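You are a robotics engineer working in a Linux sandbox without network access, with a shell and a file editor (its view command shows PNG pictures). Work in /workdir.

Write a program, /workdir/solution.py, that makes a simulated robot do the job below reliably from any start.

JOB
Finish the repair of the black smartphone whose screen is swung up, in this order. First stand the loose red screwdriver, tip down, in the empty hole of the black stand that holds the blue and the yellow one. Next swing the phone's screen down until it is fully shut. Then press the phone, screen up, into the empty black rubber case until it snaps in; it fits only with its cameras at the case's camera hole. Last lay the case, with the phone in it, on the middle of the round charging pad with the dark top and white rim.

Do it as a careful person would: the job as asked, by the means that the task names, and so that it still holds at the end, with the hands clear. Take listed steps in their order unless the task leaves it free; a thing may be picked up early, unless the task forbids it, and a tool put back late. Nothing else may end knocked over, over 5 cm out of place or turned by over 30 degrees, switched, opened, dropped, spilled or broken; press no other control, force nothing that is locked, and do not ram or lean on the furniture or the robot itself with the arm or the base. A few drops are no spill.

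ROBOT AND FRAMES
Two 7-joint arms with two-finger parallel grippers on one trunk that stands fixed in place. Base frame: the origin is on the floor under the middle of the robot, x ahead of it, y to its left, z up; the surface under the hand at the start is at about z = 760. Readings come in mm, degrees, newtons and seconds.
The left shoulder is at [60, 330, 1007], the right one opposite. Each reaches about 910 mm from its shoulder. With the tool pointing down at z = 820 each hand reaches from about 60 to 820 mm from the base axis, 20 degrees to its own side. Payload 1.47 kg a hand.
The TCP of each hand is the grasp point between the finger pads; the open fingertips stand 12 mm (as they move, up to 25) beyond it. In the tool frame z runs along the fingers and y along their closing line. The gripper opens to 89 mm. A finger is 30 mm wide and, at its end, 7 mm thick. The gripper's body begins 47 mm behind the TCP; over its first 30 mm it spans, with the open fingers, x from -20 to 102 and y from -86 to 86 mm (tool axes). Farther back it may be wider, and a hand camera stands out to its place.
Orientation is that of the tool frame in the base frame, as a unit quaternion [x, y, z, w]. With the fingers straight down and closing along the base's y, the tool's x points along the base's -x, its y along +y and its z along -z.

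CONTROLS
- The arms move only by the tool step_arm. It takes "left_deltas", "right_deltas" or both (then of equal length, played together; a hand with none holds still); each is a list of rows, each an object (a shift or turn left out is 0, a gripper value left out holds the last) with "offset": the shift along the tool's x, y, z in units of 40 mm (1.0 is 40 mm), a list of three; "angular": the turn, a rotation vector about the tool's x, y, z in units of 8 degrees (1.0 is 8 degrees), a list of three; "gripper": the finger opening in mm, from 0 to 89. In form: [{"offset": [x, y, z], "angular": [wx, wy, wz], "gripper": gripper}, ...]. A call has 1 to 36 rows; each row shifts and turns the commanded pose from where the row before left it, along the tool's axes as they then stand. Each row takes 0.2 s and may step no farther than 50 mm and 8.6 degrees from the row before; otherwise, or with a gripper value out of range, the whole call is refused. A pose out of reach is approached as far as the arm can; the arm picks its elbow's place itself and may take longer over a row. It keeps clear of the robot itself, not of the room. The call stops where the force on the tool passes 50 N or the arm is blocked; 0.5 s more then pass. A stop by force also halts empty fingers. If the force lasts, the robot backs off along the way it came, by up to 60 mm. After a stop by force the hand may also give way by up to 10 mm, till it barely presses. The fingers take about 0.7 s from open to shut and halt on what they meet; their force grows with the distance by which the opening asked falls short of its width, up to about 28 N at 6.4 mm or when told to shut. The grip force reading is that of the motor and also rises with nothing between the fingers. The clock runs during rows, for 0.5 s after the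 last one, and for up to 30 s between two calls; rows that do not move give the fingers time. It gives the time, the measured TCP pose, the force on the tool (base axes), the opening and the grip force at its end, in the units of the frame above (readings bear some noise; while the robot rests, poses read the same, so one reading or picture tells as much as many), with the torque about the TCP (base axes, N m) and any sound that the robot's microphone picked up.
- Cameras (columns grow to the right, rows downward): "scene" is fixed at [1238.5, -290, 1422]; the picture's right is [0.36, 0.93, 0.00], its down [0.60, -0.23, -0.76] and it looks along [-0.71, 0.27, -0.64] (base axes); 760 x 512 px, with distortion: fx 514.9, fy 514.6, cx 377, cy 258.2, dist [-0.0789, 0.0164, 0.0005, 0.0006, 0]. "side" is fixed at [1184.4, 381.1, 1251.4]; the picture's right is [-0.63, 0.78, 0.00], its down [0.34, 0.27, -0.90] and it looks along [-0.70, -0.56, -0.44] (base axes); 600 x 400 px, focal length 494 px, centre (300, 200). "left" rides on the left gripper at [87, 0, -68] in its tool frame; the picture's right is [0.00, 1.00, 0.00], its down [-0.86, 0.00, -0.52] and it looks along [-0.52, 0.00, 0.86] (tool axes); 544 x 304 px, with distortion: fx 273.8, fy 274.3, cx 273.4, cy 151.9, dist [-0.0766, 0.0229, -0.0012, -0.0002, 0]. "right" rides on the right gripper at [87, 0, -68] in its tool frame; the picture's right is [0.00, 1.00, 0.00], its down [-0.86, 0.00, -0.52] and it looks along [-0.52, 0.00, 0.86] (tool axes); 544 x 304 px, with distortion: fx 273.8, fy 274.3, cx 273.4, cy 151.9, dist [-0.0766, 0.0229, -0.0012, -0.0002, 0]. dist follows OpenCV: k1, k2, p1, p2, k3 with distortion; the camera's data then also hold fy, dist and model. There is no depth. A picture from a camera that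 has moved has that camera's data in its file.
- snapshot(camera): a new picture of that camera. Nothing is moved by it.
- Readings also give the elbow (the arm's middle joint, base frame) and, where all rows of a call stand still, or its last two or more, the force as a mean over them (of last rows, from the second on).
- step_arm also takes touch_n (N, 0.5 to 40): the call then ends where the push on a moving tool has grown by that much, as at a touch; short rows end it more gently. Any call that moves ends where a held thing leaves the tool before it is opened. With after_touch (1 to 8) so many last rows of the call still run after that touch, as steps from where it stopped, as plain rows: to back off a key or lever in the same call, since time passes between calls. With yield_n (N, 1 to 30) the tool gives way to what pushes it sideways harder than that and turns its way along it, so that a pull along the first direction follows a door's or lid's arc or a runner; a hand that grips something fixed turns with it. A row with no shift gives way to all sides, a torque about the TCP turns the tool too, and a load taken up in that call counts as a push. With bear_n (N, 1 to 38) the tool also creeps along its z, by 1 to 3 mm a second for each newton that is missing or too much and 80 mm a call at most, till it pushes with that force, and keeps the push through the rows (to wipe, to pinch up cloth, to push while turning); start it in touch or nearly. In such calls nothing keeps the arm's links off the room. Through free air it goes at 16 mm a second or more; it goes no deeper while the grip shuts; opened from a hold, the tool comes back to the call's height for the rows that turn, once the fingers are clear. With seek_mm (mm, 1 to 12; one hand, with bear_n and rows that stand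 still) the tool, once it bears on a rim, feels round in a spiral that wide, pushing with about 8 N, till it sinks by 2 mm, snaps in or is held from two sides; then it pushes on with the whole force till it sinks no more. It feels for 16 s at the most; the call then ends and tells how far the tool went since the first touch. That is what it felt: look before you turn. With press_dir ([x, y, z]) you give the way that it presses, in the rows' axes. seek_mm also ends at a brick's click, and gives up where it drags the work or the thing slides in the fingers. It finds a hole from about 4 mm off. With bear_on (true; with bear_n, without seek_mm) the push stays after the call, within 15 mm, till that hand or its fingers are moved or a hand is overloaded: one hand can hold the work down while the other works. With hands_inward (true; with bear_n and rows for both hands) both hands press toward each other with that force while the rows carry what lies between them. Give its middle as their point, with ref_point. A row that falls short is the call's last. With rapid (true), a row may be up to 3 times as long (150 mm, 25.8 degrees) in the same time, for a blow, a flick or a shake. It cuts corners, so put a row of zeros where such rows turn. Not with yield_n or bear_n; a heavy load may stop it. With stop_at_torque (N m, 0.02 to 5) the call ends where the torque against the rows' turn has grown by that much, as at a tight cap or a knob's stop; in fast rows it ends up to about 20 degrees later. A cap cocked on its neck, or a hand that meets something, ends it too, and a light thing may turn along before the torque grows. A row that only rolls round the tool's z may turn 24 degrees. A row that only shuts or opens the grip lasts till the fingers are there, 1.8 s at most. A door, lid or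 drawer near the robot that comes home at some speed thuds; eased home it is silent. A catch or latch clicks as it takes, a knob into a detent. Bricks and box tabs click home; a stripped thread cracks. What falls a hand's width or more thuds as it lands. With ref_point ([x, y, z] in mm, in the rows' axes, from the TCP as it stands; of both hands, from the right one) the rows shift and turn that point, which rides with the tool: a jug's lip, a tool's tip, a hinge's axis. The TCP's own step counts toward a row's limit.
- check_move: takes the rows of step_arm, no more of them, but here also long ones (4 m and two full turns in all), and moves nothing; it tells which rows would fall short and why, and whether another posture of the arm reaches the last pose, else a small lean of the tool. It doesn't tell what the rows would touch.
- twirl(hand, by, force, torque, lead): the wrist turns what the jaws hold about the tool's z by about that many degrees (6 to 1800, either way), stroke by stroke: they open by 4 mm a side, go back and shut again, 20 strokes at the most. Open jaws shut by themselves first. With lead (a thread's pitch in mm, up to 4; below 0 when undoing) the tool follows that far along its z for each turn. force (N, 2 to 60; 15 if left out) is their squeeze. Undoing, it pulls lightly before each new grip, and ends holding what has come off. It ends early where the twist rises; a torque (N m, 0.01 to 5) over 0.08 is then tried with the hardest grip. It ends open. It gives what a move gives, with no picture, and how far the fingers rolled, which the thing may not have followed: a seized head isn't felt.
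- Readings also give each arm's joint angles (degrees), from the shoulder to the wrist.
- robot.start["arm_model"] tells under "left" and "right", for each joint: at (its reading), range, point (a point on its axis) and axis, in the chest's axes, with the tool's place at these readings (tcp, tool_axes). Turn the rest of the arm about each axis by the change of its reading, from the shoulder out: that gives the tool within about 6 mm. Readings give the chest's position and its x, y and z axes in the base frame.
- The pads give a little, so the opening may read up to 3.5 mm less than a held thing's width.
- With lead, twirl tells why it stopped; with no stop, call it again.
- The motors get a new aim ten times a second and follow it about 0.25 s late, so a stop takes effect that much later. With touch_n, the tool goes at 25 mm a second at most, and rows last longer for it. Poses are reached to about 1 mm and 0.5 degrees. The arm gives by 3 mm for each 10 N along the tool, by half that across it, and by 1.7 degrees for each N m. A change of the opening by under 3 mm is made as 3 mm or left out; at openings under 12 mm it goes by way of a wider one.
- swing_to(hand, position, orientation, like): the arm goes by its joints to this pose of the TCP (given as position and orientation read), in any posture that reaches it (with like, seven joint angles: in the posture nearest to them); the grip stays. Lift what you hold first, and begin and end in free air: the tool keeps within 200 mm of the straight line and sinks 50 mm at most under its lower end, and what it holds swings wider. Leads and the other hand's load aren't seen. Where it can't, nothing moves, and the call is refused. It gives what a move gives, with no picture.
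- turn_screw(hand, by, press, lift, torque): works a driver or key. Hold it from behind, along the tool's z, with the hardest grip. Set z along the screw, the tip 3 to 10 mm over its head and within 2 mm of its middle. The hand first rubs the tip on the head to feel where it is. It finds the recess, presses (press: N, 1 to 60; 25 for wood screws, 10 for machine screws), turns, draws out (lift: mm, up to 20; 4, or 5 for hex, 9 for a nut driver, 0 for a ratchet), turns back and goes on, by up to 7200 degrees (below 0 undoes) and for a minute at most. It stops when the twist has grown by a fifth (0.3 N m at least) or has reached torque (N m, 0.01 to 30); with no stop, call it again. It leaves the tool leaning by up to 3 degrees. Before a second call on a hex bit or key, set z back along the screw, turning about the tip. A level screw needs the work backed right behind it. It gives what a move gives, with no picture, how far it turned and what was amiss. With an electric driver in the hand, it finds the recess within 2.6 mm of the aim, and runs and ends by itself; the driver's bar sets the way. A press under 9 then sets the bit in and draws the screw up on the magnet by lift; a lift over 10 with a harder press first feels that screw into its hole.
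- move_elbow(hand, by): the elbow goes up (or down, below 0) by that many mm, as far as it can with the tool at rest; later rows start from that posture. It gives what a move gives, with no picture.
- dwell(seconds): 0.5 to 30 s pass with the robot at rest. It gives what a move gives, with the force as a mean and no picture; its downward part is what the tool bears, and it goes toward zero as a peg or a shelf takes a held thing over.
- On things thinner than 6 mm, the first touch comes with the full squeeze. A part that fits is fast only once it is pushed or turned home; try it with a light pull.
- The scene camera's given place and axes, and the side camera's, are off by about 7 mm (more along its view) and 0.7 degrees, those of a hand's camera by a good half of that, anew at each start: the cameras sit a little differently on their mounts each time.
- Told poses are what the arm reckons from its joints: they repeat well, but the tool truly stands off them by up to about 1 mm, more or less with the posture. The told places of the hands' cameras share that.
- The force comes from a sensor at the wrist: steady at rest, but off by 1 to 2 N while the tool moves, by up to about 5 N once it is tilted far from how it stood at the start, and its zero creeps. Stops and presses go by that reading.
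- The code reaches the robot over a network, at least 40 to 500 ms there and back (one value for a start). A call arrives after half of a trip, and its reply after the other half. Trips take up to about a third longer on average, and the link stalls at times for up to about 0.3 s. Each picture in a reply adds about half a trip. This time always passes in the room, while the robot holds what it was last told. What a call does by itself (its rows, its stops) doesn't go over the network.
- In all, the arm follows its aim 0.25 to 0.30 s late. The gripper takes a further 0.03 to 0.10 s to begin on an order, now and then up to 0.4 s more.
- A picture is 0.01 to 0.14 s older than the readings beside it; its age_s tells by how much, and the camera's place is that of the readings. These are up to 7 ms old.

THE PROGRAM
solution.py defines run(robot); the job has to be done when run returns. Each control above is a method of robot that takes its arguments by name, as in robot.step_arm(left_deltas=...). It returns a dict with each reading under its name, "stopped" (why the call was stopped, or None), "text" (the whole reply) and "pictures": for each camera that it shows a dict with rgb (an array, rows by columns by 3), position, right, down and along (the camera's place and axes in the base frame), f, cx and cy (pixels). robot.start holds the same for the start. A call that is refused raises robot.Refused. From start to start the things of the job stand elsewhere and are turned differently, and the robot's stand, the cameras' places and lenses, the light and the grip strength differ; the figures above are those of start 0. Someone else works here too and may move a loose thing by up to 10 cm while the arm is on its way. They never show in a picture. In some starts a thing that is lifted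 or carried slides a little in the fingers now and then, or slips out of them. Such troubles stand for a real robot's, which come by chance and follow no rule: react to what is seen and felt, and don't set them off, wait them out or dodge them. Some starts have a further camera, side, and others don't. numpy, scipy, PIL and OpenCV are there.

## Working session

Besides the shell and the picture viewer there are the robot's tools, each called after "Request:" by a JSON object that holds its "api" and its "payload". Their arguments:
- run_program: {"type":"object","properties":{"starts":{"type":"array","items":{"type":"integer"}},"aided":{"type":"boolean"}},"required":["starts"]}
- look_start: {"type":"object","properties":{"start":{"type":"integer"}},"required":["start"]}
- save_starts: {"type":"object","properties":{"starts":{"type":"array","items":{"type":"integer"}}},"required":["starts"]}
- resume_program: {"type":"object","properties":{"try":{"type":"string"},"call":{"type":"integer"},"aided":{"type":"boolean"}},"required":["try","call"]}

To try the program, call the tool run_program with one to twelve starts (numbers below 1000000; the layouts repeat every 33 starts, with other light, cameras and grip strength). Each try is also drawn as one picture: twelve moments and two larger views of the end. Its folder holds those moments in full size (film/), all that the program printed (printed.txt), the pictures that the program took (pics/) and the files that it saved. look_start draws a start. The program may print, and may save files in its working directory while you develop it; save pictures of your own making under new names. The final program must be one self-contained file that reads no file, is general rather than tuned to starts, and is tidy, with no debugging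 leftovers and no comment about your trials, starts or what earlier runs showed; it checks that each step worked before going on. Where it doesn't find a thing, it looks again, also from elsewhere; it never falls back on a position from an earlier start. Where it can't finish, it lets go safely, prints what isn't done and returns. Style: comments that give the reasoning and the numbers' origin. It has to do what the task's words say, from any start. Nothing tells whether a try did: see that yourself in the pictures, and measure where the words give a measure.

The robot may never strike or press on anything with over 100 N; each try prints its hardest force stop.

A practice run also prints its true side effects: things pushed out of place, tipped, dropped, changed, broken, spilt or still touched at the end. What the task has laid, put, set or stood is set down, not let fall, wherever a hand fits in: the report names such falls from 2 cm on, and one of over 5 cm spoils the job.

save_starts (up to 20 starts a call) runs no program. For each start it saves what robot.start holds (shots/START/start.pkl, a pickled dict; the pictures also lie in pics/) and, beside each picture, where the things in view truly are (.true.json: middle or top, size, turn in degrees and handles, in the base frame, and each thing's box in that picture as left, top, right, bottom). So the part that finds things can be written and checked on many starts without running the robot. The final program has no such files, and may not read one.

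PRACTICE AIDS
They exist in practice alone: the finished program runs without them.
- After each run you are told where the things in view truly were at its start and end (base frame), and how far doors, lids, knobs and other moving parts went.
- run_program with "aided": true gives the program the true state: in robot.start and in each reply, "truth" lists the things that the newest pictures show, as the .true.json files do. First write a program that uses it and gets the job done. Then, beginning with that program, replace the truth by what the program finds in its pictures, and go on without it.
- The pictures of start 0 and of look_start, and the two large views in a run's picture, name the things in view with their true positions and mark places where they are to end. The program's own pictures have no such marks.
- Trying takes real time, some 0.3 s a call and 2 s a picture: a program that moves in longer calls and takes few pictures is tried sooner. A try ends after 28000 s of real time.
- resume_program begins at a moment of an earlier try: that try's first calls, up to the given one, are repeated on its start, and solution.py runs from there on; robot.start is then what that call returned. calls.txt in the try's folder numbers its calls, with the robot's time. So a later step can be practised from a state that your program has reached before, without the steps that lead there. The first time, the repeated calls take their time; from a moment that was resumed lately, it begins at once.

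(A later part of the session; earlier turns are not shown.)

View /workdir/runs/049_start48/film.png

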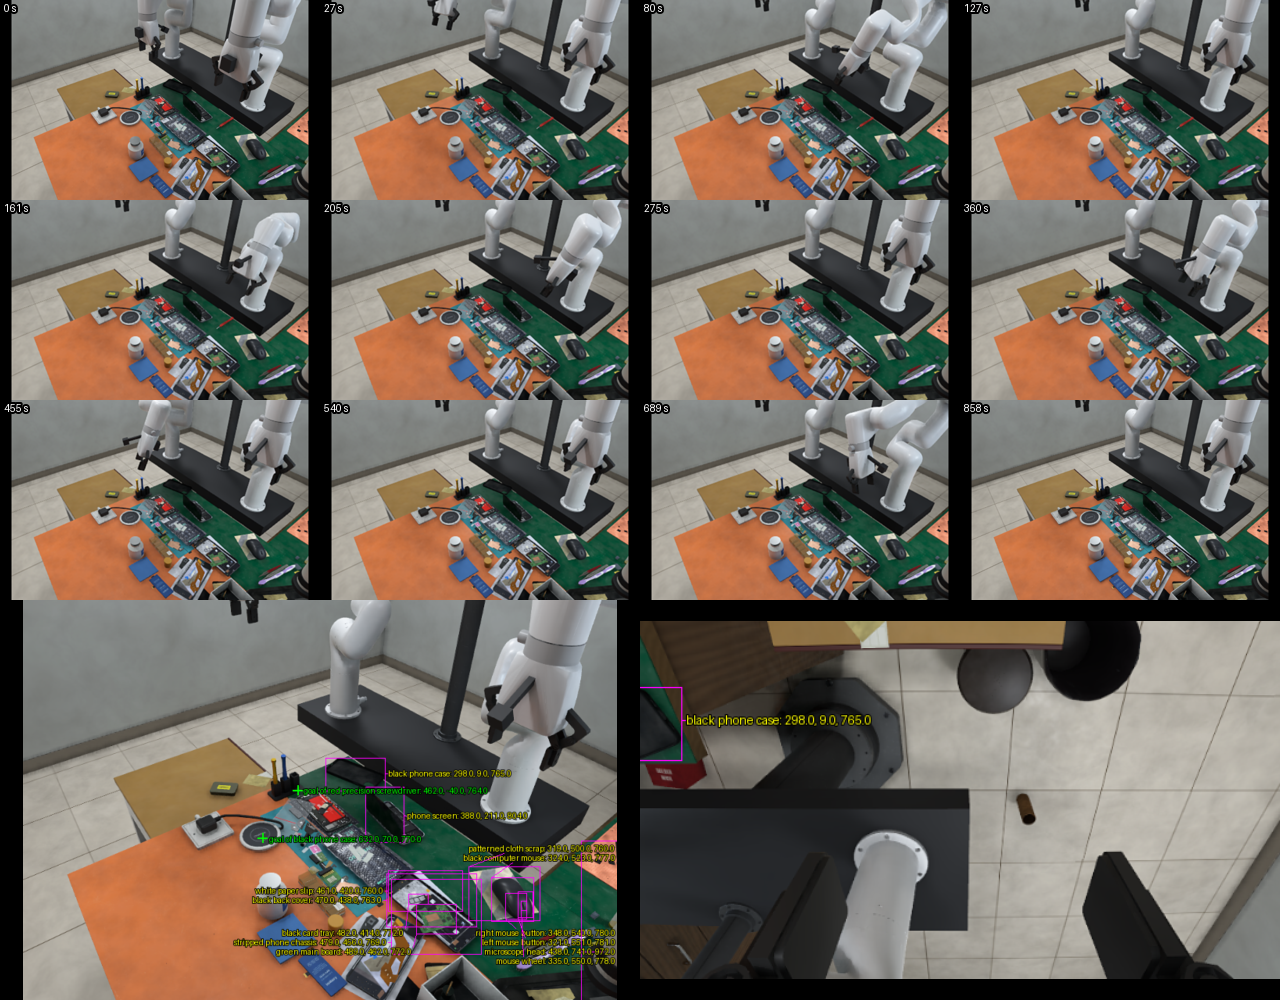

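```bash
cd /workdir && wc -l fin/*.py && cat mk.sh && cat fin/c.py
```

```text
  643 fin/a.py
  362 fin/b.py
  475 fin/c.py
  269 fin/d.py
 1749 total
#!/bin/bash
# ./mk.sh final  -> clean build ; ./mk.sh [extras] -> with log
cd /workdir
if [ "$1" = final ]; then cat fin/a.py fin/b.py fin/c.py fin/d.py | grep -v -E "^ *note\(" > solution.py
else cat fin/a.py fin/b.py fin/c.py fin/d.py dev/note.py "$@" > solution.py; fi
python3 -m py_compile solution.py && echo built
# ----------------------------------------------------------------------------------------------------------------------
# Step 1: the screwdriver into its stand
# ----------------------------------------------------------------------------------------------------------------------

# Things are carried no higher than they need to clear what lies about. For the screwdriver that is twice the height
# of the pouches and spare parts.
LOW = TABLE + 38
OVER_TUBES = TABLE + 110  # the tip's height while it is turned upright: level with the other screwdrivers' tops
SOCKET_FLOOR = TABLE + 4


def rod_in(socket, colour, views):
    """How well a handle of that colour, leaning as its play allows, shows over a socket; and where its top is."""
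    tops = grid(socket, 24, 2.0, TABLE + 110).reshape(-1, 1, 3)
    pivot = socket + 33 * UP
    rods = pivot + (tops - pivot) * np.linspace(0.2, 1, 16)[:, None]
    scores = np.prod([colour(view.colours(rods)[0]).mean(1) for view in views], axis=0) ** (1 / len(views))
    return scores.max(), np.average(tops[:, 0], axis=0, weights=np.maximum(scores - 0.9 * scores.max(), 1e-9))


def check_stand(bench):
    """The socket without blue or yellow, the sides from which a hand gets at it, and whether red stands in it."""
    stand = bench.find(STAND)
    sockets = stand.point(SOCKETS)
    (reds, red_tops), (blues, blue_tops), (yellows, yellow_tops) = (
        zip(*(rod_in(socket, colour, bench.close_views) for socket in sockets)) for colour in (red, blue, yellow))
    empty, b, y = max(itertools.permutations(range(3)), key=lambda order: blues[order[1]] + yellows[order[2]])
    note('sockets', STAND, stand, np.round([reds, blues, yellows], 2).tolist())
    bench.rods = np.array([*sockets, red_tops[empty], blue_tops[b], yellow_tops[y]])
    # An outer socket is approached from its end of the row, the middle one from across it.
    sides = ((180, 155, 205, 135, 225), (90, -90), (0, -25, 25, -45, 45))[empty]
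    return sockets[empty], [stand.yaw + side for side in sides], reds[empty] > 0.45


def driver_grip(driver, lean):
    """The tool's pose for taking the lying screwdriver, the hand leaning back over the handle's end.

    With the screwdriver upright the hand then slopes down by the same lean, and its camera sees the tip from below
    it. The fingers' lower corner takes the handle 80 mm from the tip, or more with less lean, which keeps that
    camera off the bench; the corner itself stays just clear of the bench.
    """
    R = tool(driver.yaw + 180, lean)
    p = driver.point(DRIVER_TIP + [80 + 1.3 * (30 - lean), 0, 0]) - R @ [-10, 0, 20]
    corner = fingertip(DRIVER.width) * np.cos(np.radians(lean)) + 15 * np.sin(np.radians(lean))
    return Pose(p, R).at_height(driver.point([25, 0, 0])[2] + corner + 0.3)


def driver_upright(load_pose, socket, side, tip_height):
    """The tool's pose, on that side of the socket, that holds the screwdriver upright with its tip over it."""
    axis = load_pose.R[:, 0]
    R = tool(side, np.degrees(np.arctan2(axis[0], -axis[2])))
    R = tipping(R @ axis, UP) @ R
    return Pose(np.r_[socket[:2], tip_height] - R @ load_pose.point(DRIVER_TIP), R)


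def way_round_screen(phone, start, goal):
    """Points that lead round the raised screen on the phone's open side; behind it the bench is cluttered.

    They lie on an ellipse that leaves room for the hand and its load, between the tangents from start and goal.
    """
    middle, room = np.array([0, -42]), np.array([165, 80])
    ends = [(phone.local(point)[:2] - middle) / room for point in (start, goal)]
    first, last = (np.arctan2(x, -y) for x, y in ends)
    sign = np.copysign(1, last - first)
    joins, leaves = (sign * np.arccos(1 / max(np.hypot(*end), 1)) for end in ends)
    return [phone.point([*middle + room * [np.sin(angle), -np.cos(angle)], 0])
            for angle in np.arange(first + joins, last - leaves, sign / 2)]


def low_ways(start, phone, socket):
    """Two ways to where the hand rises: round the screen up to 160 mm from the stand, or, failing that, none."""
    spots = [spot for spot in (start.p, *way_round_screen(phone, start.p, socket)) if apart(spot, socket) > 160]
    spots += [socket + 160 * heading(bearing(spot - socket)) for spot in spots[-1:]]
    return [start, *(Pose(spot, start.R).at_height(start.p[2]) for spot in spots[1:])], [start]


def fetch_driver(bench, phone, driver):
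    """Bring a screwdriver that has got among other things back to the bare spot, where the hand has room to lean."""
    driver, spot = driver.level(driver.p[2]), bench.bare_spot
    tall = np.r_[bench.rods, phone.point(grid((0, -45), (70, 0), 10, 84))[:, 0]]  # with the screen's upper edge
    spots = [driver.p, *way_round_screen(phone, driver.p, spot.p), spot.p]
    options, short = [], wrap(spot.yaw - driver.yaw)
    for flip, swing in itertools.product((0, 180), (short, short - np.copysign(360, short))):
        hold = Pose([12, 0, fingertip(28) + 1], tool(flip))  # upright over the handle's middle
        yaws = driver.yaw + swing * np.linspace(0, 1, len(spots))
        route = [Pose(p, turn(UP, yaw)).at_height(LOW) for p, yaw in zip(spots, yaws)]
        room = min(box.distance((driver * hold).local(tall)).min() for box in HAND_OUTLINE)
        poses = [pose * hold for pose in (driver + 70 * UP, driver, *route)]
        options.append((max(10 - room, 0) / 3 + abs(swing) / 90, (hold, route), poses))
    hand, (hold, route) = bench.choose(options)
    hand.set_opening(28)
    hand.touch(driver * hold + -8 * UP, 2.5, step=3)  # down to whatever it lies on
    hand.grasp(DRIVER, hand.pose * hold.inverse())
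    hand.go(hand.placing(route[0]), step=10)
    hand.go(*map(hand.placing, route[1:]), step=30, angle=7)
    hand.touch(hand.placing(spot + -5 * UP), 2.5, step=3)
    hand.release()
    bench.poses[DRIVER] = spot
    hand.rise(CRUISE)


def pick_driver(bench, phone, socket, sides):
    """Lift the screwdriver in a grip from which it can be stood in the socket. Returns the hand and its side."""
    driver, spot = bench.find(DRIVER), bench.bare_spot
    if spot and (apart(driver.p, spot.p) > 60 or abs(wrap(driver.yaw - spot.yaw)) > 30):
        fetch_driver(bench, phone, driver)
        driver = bench.find(DRIVER)
    driver = bench.poses[DRIVER] = driver.level()

    # Preferred are the steeper hand, the side straight off the stand and the low way.
    options = []
    for lean, side in itertools.product((30, 20), sides):
        grip = driver_grip(driver, lean)
        over, home = (driver_upright(grip.inverse() * driver, socket, side, z) for z in (OVER_TUBES, SOCKET_FLOOR))
        for cost, low in zip((0, 6), low_ways(grip + (LOW - TABLE) * UP, phone, socket)):
            poses = [grip + 60 * UP, grip, *low, low[-1].at_height(over.p[2]), over, home, home + -70 * home.R[:, 2]]
            options.append((cost + (30 - lean) / 4 + sides.index(side) / 2, (lean, side), poses))
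    hand, (lean, side) = bench.choose(options)

    hand.set_opening(35)
    driver = bench.close_in(hand, DRIVER, lambda pose: driver_grip(pose, lean) + 60 * UP)
    hand.go(driver_grip(driver, lean) + 20 * UP)
    driver = bench.close_in(hand, DRIVER, lambda pose: driver_grip(pose, lean) + 20 * UP)
    grip = driver_grip(driver, lean)
    hand.touch(grip + -1 * UP)
    hand.grasp(DRIVER, driver + (hand.pose.p[2] - grip.p[2]) * UP)
    bench.bare_spot = spot or driver + -25 * driver.R[:, 0]  # toward the tip, for more room behind the handle
    hand.go(hand.placing(hand.held.at_height(LOW)), step=10)
    return hand, side


def carry_to_socket(hand, phone, socket, sides):
    """Bring the screwdriver upright over the socket, from the first side that the arm manages, and return that."""
    for low, side, tilt_last in itertools.product(low_ways(hand.pose, phone, socket), sides, (False, True)):
        over = driver_upright(hand.load_pose, socket, side, OVER_TUBES)
        turned = [Pose(over.p + 30 * UP, tool(side))] if tilt_last else []
        poses = [*low[1:], low[-1].at_least(over.p[2]), *turned, over, over + -50 * UP]
        laps = hand.plan([*poses, over + (SOCKET_FLOOR - OVER_TUBES) * UP])
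        if laps:
            note('carry', None, None, len(low), side, tilt_last, laps)
            hand.go(*poses, laps=laps, step=30, angle=7)
            return side
    raise Trouble(f"the {hand.name} arm can't carry the screwdriver to the stand")


def watch_driver(hand):
    """Measure how far the screwdriver has slid along its length. One picture can't tell a lean along its view."""
    slack = np.array([8, 1.5, 0.5, 0.02, 0.02, 1.5, 1])
    pose, support = fit(DRIVER, [hand.look(past_load=False)], hand.held, slack, (12, 8, 5, 3, 1.5, 1.5))
    note('watch', DRIVER, pose, round(support, 2), hand.held.local(pose.point(DRIVER_TIP)) - DRIVER_TIP)
    # A handle that ends about a blade's length off may as well be held the wrong way up.
    if support < 0.35 or np.linalg.norm(pose.p - hand.held.p) > 18:
        raise Trouble("the screwdriver has shifted in the fingers")
    hand.load_pose = hand.pose.inverse() * pose


def feel_into_socket(hand, socket, side):
    """Lower the screwdriver to the socket's floor.

    The thin blade enters easily, but the handle, which meets the tube's rim with the tip 20 mm high, has only 1 mm
    of play a side. So spots round the aim are tried, the nearest first. They spread further toward and away from
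    the camera, as it judges that direction worst.
    """
    def at(height, along=0.0, across=0.0):
        return driver_upright(hand.load_pose, socket + turn(UP, side) @ [along, across, 0], side, TABLE + height)

    hand.go(at(50))
    if hand.touch(at(25), step=3):
        raise Trouble("the screwdriver's tip missed the hole")
    spots = itertools.product(np.arange(-4.8, 5, 1.6), (0, -1.4, 1.4))
    for spot in sorted(spots, key=lambda spot: np.hypot(spot[0], 2.5 * spot[1])):
        hand.go(at(24.5, *spot))
        note('peck', DRIVER, hand.held, np.array(spot))
        if not hand.touch(at(15, *spot), 2.5, step=1):
            hand.touch(at(-5, *spot), 2.5, step=1.5)  # right onto the floor, or the tip skids aside when let go
            return
    raise Trouble("the screwdriver's handle won't enter the hole")


def stand_driver(bench):
    socket, sides, standing = check_stand(bench)
    if standing:
        return
    phone = bench.poses.get(OPEN_PHONE) or bench.find(OPEN_PHONE)
    hand, planned = pick_driver(bench, phone, socket, sides)
    side = carry_to_socket(hand, phone, socket, sorted(sides, key=lambda side: side != planned))
    watch_driver(hand)
    feel_into_socket(hand, socket, side)

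    # Before letting go: the handle's lower end has to be hidden by the tube, not in front of it.
    neck = hand.held.point(grid((-27, 0), (3, 2), 1.0, 6))
    note('inserted', DRIVER, hand.held, hand.held.point(DRIVER_TIP) - socket)
    if red(hand.look(past_load=False).colours(neck)[0]).mean() > 0.3:
        raise Trouble("the screwdriver didn't go into the hole")
    hand.release()
    hand.go(hand.pose + -70 * hand.pose.R[:, 2], step=20)
    bench.poses[DRIVER] = Pose(socket, np.eye(3))
    if not check_stand(bench)[2]:
        raise Trouble("the screwdriver isn't in the stand")


# ----------------------------------------------------------------------------------------------------------------------
# Step 2: the screen shut
# ----------------------------------------------------------------------------------------------------------------------

def screen_arc(phone, flip):
    """Tool poses with which the shut fingertips fold the screen down.

    They come from over the phone, above the screen's 84 mm, go down behind it and follow it round on an arc that
    stays on the 72 mm wide screen. The arc's centre lies half the two fingers' thickness behind the hinge. They end
    10 mm over the screen's free edge, where it latches.
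    """
    arc = [(0, -45 + 58 * np.cos(angle), 8 + 58 * np.sin(angle)) for angle in np.radians(np.arange(125, 14, -10))]
    spots = [(0, 0, 105), (*arc[0][:2], 105), *arc, (0, 29, 18)]
    return [Pose(phone.point(spot) + fingertip(0) * UP, tool(phone.yaw + flip)) for spot in spots]


def shut_screen(bench):
    # An earlier attempt may have left the screen down but not latched.
    lowered = bench.poses.get(SHUT_PHONE)
    phone = lowered and not bench.inspect(OPEN_PHONE, lowered) and bench.inspect(SHUT_PHONE, lowered)
    is_up = not phone
    phone = phone or bench.find(OPEN_PHONE)
    hand, flip = bench.choose([(0, flip, screen_arc(phone, flip)[::7]) for flip in (0, 180)])
    hand.set_opening(0)
    if is_up:
        phone = bench.close_in(hand, OPEN_PHONE, lambda pose: screen_arc(pose, flip)[0])
        hand.sounds.clear()
        hand.go(*screen_arc(phone, flip)[1:3], step=20)
        hand.go(*screen_arc(phone, flip)[3:], step=7)
        bench.poses[SHUT_PHONE] = phone
    latch = screen_arc(phone, flip)[-1]
    hand.go(latch, step=20)
    hand.touch(latch + -14 * UP)
    # The click is the proof. A screen found lying within 2 mm of shut may have clicked before.
    was_shut = not is_up and hand.pose.p[2] < latch.p[2] - 8
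    if not hand.press_until("click") and not was_shut:
        raise Trouble("the screen didn't click shut")


# ----------------------------------------------------------------------------------------------------------------------
# Taking and carrying the phone, bare or in its case
# ----------------------------------------------------------------------------------------------------------------------

# The TCP's height at which fingers that hold the phone just clear the case's rim.
ABOVE_RIM = TABLE + CASED_PHONE.thickness + 0.3 + fingertip(SHUT_PHONE.width)

# The keys on the phone's side lie from x = 18 to 38; fingers 30 mm wide at this x keep 11 mm from them.
OFF_KEYS = -8


def flat_hold(model, flip, along):
    """The tool's pose, in a flat thing's frame, that holds it across its width, the fingertips short of its back."""
    return Pose([along, 0, fingertip(model.width) + 2.3], tool(flip))


def room_by_stand(bench, thing, hold):
    """The gap that a held flat thing and the hand leave to the stand's tubes (radius 12) and the handles' tops."""
    rods = (thing * hold).local(bench.rods)
    gaps = [(box.distance(rods) - np.repeat([12, 4], 3)).min() for box in HAND_OUTLINE]
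    return min(*gaps, CASE_BOX.distance(thing.local(bench.rods[:3])).min() - 12)


def flat_routes(bench, thing, hold, height, goals):
    """For each sense of turning, the best (cost, the thing's route, the tool's poses) to the goals at that height.

    A route may bow away from the stand. It is charged for passing it by less than 15 mm, for the bow and the turn.
    """
    start, goal = thing.level(max(height, thing.p[2] + 15)), goals[0]
    outward = unit(np.cross(goal.p - start.p + [1e-3, 0, 0], UP))
    outward *= np.sign(outward @ (start.p - bench.rods[1]))
    half = wrap(goal.yaw - start.yaw) / 2
    for swing in (half, half - np.sign(half) * 180):
        routes = []
        for bow in (0, 40, 80, 120):
            route = [start, Pose((start.p + goal.p) / 2 + bow * outward, turn(UP, start.yaw + swing)), *goals]
            rooms = np.array([room_by_stand(bench, pose, hold) for pose in path(start, route[1:], None, 20, 12)])
            tight = np.maximum(15 - rooms, 0)
            routes.append((tight.max() ** 2 / 40 + tight.mean() / 4 + bow / 80 + abs(swing) / 90, route))
        cost, route = min(routes, key=lambda entry: entry[0])
        yield cost, route, [pose * hold for pose in (thing + 70 * UP, thing, *route)]


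def feel_pose(hand, model, thing, hold):
    """Correct a flat thing's height and tilt, which pictures from above tell poorly, by three touches on its top."""
    hand.set_opening(0)
    points = []
    for x, y in ((30, 0), (-30, 16), (-30, -16)):
        spot = thing * Pose([x, y, model.thickness + fingertip(0)], hold.R)
        hand.go(spot + 16 * UP)
        if not hand.touch(spot + -14 * UP, 2.5, step=1.5):
            raise Trouble(f"the {model.name} can't be felt where it was seen")
        points.append(hand.pose.point([0, 0, fingertip(0)]))
    hand.go(spot + 30 * UP)
    hand.set_opening(89)
    normal = unit(np.cross(points[1] - points[0], points[2] - points[0]))
    rise = ((points[0] - thing.p) @ normal - model.thickness - 0.5) / normal[2]
    felt = Pose(thing.p + rise * UP, tipping(thing.R[:, 2], normal) @ thing.R)
    note('felt', model, felt, 'tilt', felt.tilt, 'seen', thing.p[2], thing.tilt)
    return felt.level() if felt.p[2] < TABLE + 2 else felt


def pick_flat(bench, hand, model, hold, case=None):
    """Grasp a flat thing from the hover 70 mm over it. case is the empty case's pose, on which it may lie."""
    hidden = case and case.point(CASED_PHONE.hull)
    hand.set_opening(89)
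    thing = bench.close_in(hand, model, lambda pose: pose * hold + 70 * UP, hidden)
    if bench.attempt or thing.tilt > 0.5 or abs(thing.p[2] - TABLE) > 1:  # it may lie on something
        bench.poses[model] = feel_pose(hand, model, thing, hold)
    hand.go(bench.poses[model] * hold + 20 * UP)
    thing = bench.close_in(hand, model, lambda pose: pose * hold + 20 * UP, hidden)
    on_case = case and CASE_BOX.distance(case.local(thing.p)) < 0
    for along in (hold.p[0], -30, -52):  # where a finger lands on something, further from the keys' end
        grip = (thing * Pose([along, *hold.p[1:]], hold.R)).at_least(ABOVE_RIM if on_case else 0)
        hand.go(grip + 20 * UP)
        hand.touch(grip, 4, step=3)
        if hand.pose.p[2] < grip.p[2] + 3.5:
            across = hand.pose.R[:, 1]  # shutting centres the thing between the fingers
            hand.grasp(model, thing + across * (across @ (hand.pose.p - thing.p)))
            return
        hand.go(grip + 20 * UP)
    raise Trouble(f"the fingers met something beside the {model.name}")


# ----------------------------------------------------------------------------------------------------------------------
# Step 3: the phone into its case
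# ----------------------------------------------------------------------------------------------------------------------

# Heights felt over the case. Its floor is 2 mm thick, so the seated phone reaches 10 mm; with one edge on the rim
# its middle is at 14 or more, and on both rims at 18.
EMPTY, SEATED, BETWEEN_RIMS = 6.5, 11.5, 13


def watch_phone(hand, case, reaches, least):
    """Measure where the phone sits in the fingers by now, and take that over if its end is off by more than least."""
    before, view = hand.held, hand.look(past_load=False).without(case.point(CASED_PHONE.hull))
    slack = np.array([20, 1, 0.02, 0.02, 0.02, 1, 0.5])  # the fingers let it slide only along its length
    pose, support = fit(SHUT_PHONE, [view], before, slack, reaches)
    note('watch', hand.load, pose, round(support, 2), before.local(pose.p))
    if support < 0.35:
        raise Trouble("the phone has shifted in the fingers")
    if apart(pose.point([73, 0, 0]), before.point([73, 0, 0])) > least:
        hand.load_pose = hand.pose.inverse() * pose


def peeks_at_case(bench, case, hold):
    """Two poses of the held phone from which the camera sees past it to the case's two long sides."""
    peeks = []
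    for side in (-1, 1):
        spots = [Pose(case.point(hold.R @ [14, side * aside, -30]), case.R) for aside in (36, 28, 20, 12)]
        peeks.append(next((spot for spot in spots if room_by_stand(bench, spot, hold) > 3), spots[-1]))
    return peeks


def lower_into_case(bench, phone, case):
    """Lay the phone between the case's rims, their +x ends together. Returns the hand and its hold.

    The play is under a millimetre. So the case is measured last by the hand that holds the phone, in nearly the
    posture in which it lays it down, and the errors that the two measurements share drop out.
    """
    options = []
    for flip in (0, 180):
        hold = flat_hold(SHUT_PHONE, flip, OFF_KEYS)
        peeks = sorted(peeks_at_case(bench, case, hold), key=lambda pose: apart(pose.p, phone.p))
        options += [(cost, (hold, route), poses)
                    for cost, route, poses in flat_routes(bench, phone, hold, TABLE + 30, [*peeks, case + 8 * UP])]
    hand, (hold, (start, via, *peeks, _)) = bench.choose(options)
    pick_flat(bench, hand, SHUT_PHONE, hold, case)
    if phone.p[2] < TABLE + 2:
        watch_phone(hand, case, (4, 2, 1.5, 1.5), 0)  # still on the bench, at a known height
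    hand.go(hand.placing(start), step=10)

    # If it stays on the rim twice, it is left there for press_home to work in.
    for approach in (via, case + 25 * UP):
        hand.go(hand.placing(approach), hand.placing(peeks[0]), step=30, angle=7)
        views = [hand.look()]
        hand.go(hand.placing(peeks[1]), step=20)
        views.append(hand.look())
        seen, support = fit(CASED_PHONE, views, case, reaches=(6, 4, 2, 1.5, 1.5))
        note('peek', CASE, seen, round(support, 2), case.local(seen.p), wrap(seen.yaw - case.yaw))
        if support < 0.7:
            raise Trouble("the case is not where it was")
        case = bench.poses[CASE] = seen.level()
        watch_phone(hand, case, (10, 6, 3, 1.5, 1.5), 3)
        hand.go(hand.placing(case + 14 * UP), step=10)
        hand.settle(hand.placing(case + 14 * UP))
        hand.touch(hand.placing(case + 4 * UP), 2.5, step=1.5)
        note('rise', SHUT_PHONE, hand.held, hand.held.p - case.p)
        if hand.held.p[2] < TABLE + 9:  # its back is below the rim
            break
    hand.release()
    bench.poses[SHUT_PHONE] = case
    hand.go(hand.pose + 35 * UP, step=20)
    return hand, hold


def feel_screen(hand, case, hold, along):
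    """The height at which the fingertips, 20 mm apart, meet something that far along the case's middle line."""
    spot = case * Pose([along, 0, fingertip(20)], hold.R)
    hand.go(spot + 26 * UP)
    hand.touch(spot + 5 * UP, step=1.5)
    note('top', SHUT_PHONE, case, along, hand.pose.p[2] - spot.p[2], hand.sounds)
    return hand.pose.p[2] - spot.p[2]


def nudge_phone(bench, hand, hold, ends):
    """Work a phone off the rim, given the heights of its +x and -x ends.

    Pinching it over the case's middle line centres it across. An end that lies higher is on the rim, and is then
    drawn inward till the other end meets the wall.
    """
    case = bench.poses[CASE]
    high_end = np.sign(ends[0] - ends[1]) * (np.ptp(ends) > 2.5)
    end_hold = Pose([58 * high_end or OFF_KEYS, *hold.p[1:]], hold.R)
    grip = (case * (end_hold if room_by_stand(bench, case, end_hold) > 5 else hold)).at_least(ABOVE_RIM)
    hand.set_opening(89)
    hand.go(grip + 25 * UP)
    hand.touch(grip, 4, step=3)
    hand.set_opening(SHUT_PHONE.width - 3)
    note('nudge', None, None, ends, hand.opening)
    if high_end:
        lifted = grip + 2 * UP
        hand.go(lifted, lifted + -6 * high_end * case.R[:, 0], step=2)
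    hand.set_opening(89)
    hand.rise(hand.pose.p[2] + 35)


def press_home(bench, hand, hold):
    """Press the phone in till it snaps; False if the case is empty. One that lies on the rim is never forced."""
    case = bench.poses[CASE]
    for _ in range(4):
        hand.set_opening(20)
        height = feel_screen(hand, case, hold, 0)
        if height < EMPTY:
            return False
        if (height < BETWEEN_RIMS or hand.heard("snap")) and hand.press_until("snap"):
            return True
        ends = [feel_screen(hand, case, hold, along) for along in (40, -40)]
        hand.rise(hand.pose.p[2] + 30)
        if min(ends) < EMPTY:
            raise Trouble("the phone lies askew on the case")
        if hand.heard("snap"):
            return True
        nudge_phone(bench, hand, hold, ends)
    if max(ends) > SEATED:  # otherwise it is home at both ends after the hardest press, though unheard
        raise Trouble("the phone doesn't snap in")
    return True


def case_phone(bench):
    case, phone = bench.poses.get(CASE), bench.poses[SHUT_PHONE]
    if case and apart(case.p, phone.p) < 120:
        # An earlier attempt left the two black things together, so each is measured with the other masked out.
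        phone = bench.inspect(SHUT_PHONE, phone, case.point(CASED_PHONE.hull))
        views = [view.without(phone and phone.point(SHUT_PHONE.hull)) for view in bench.close_views]
        seen, support = fit(CASED_PHONE, views, case, reaches=(10, 6, 3, 1.5))
        note('refit', CASE, seen, support)
        case = bench.poses[CASE] = seen if support > 0.6 else case
    else:
        case = bench.find(CASE)
        phone = bench.find(SHUT_PHONE, case.point(CASED_PHONE.hull))

    if phone and apart(phone.p, case.p) > 8:
        hand, hold = lower_into_case(bench, phone, case)
    else:  # it lies within the case's outline already, which touch will confirm
        holds = [flat_hold(SHUT_PHONE, flip, OFF_KEYS) for flip in (0, 180)]
        hand, hold = bench.choose([(-min(room_by_stand(bench, case, hold), 15), hold,
                                    [case * hold + 70 * UP, case * hold]) for hold in holds])
    if not press_home(bench, hand, hold):
        hand.rise(CRUISE)
        bench.find(SHUT_PHONE, bench.poses[CASE].point(CASED_PHONE.hull))
        raise Trouble("the case is still empty")
    bench.poses[CASED_PHONE] = bench.poses[CASE]
```

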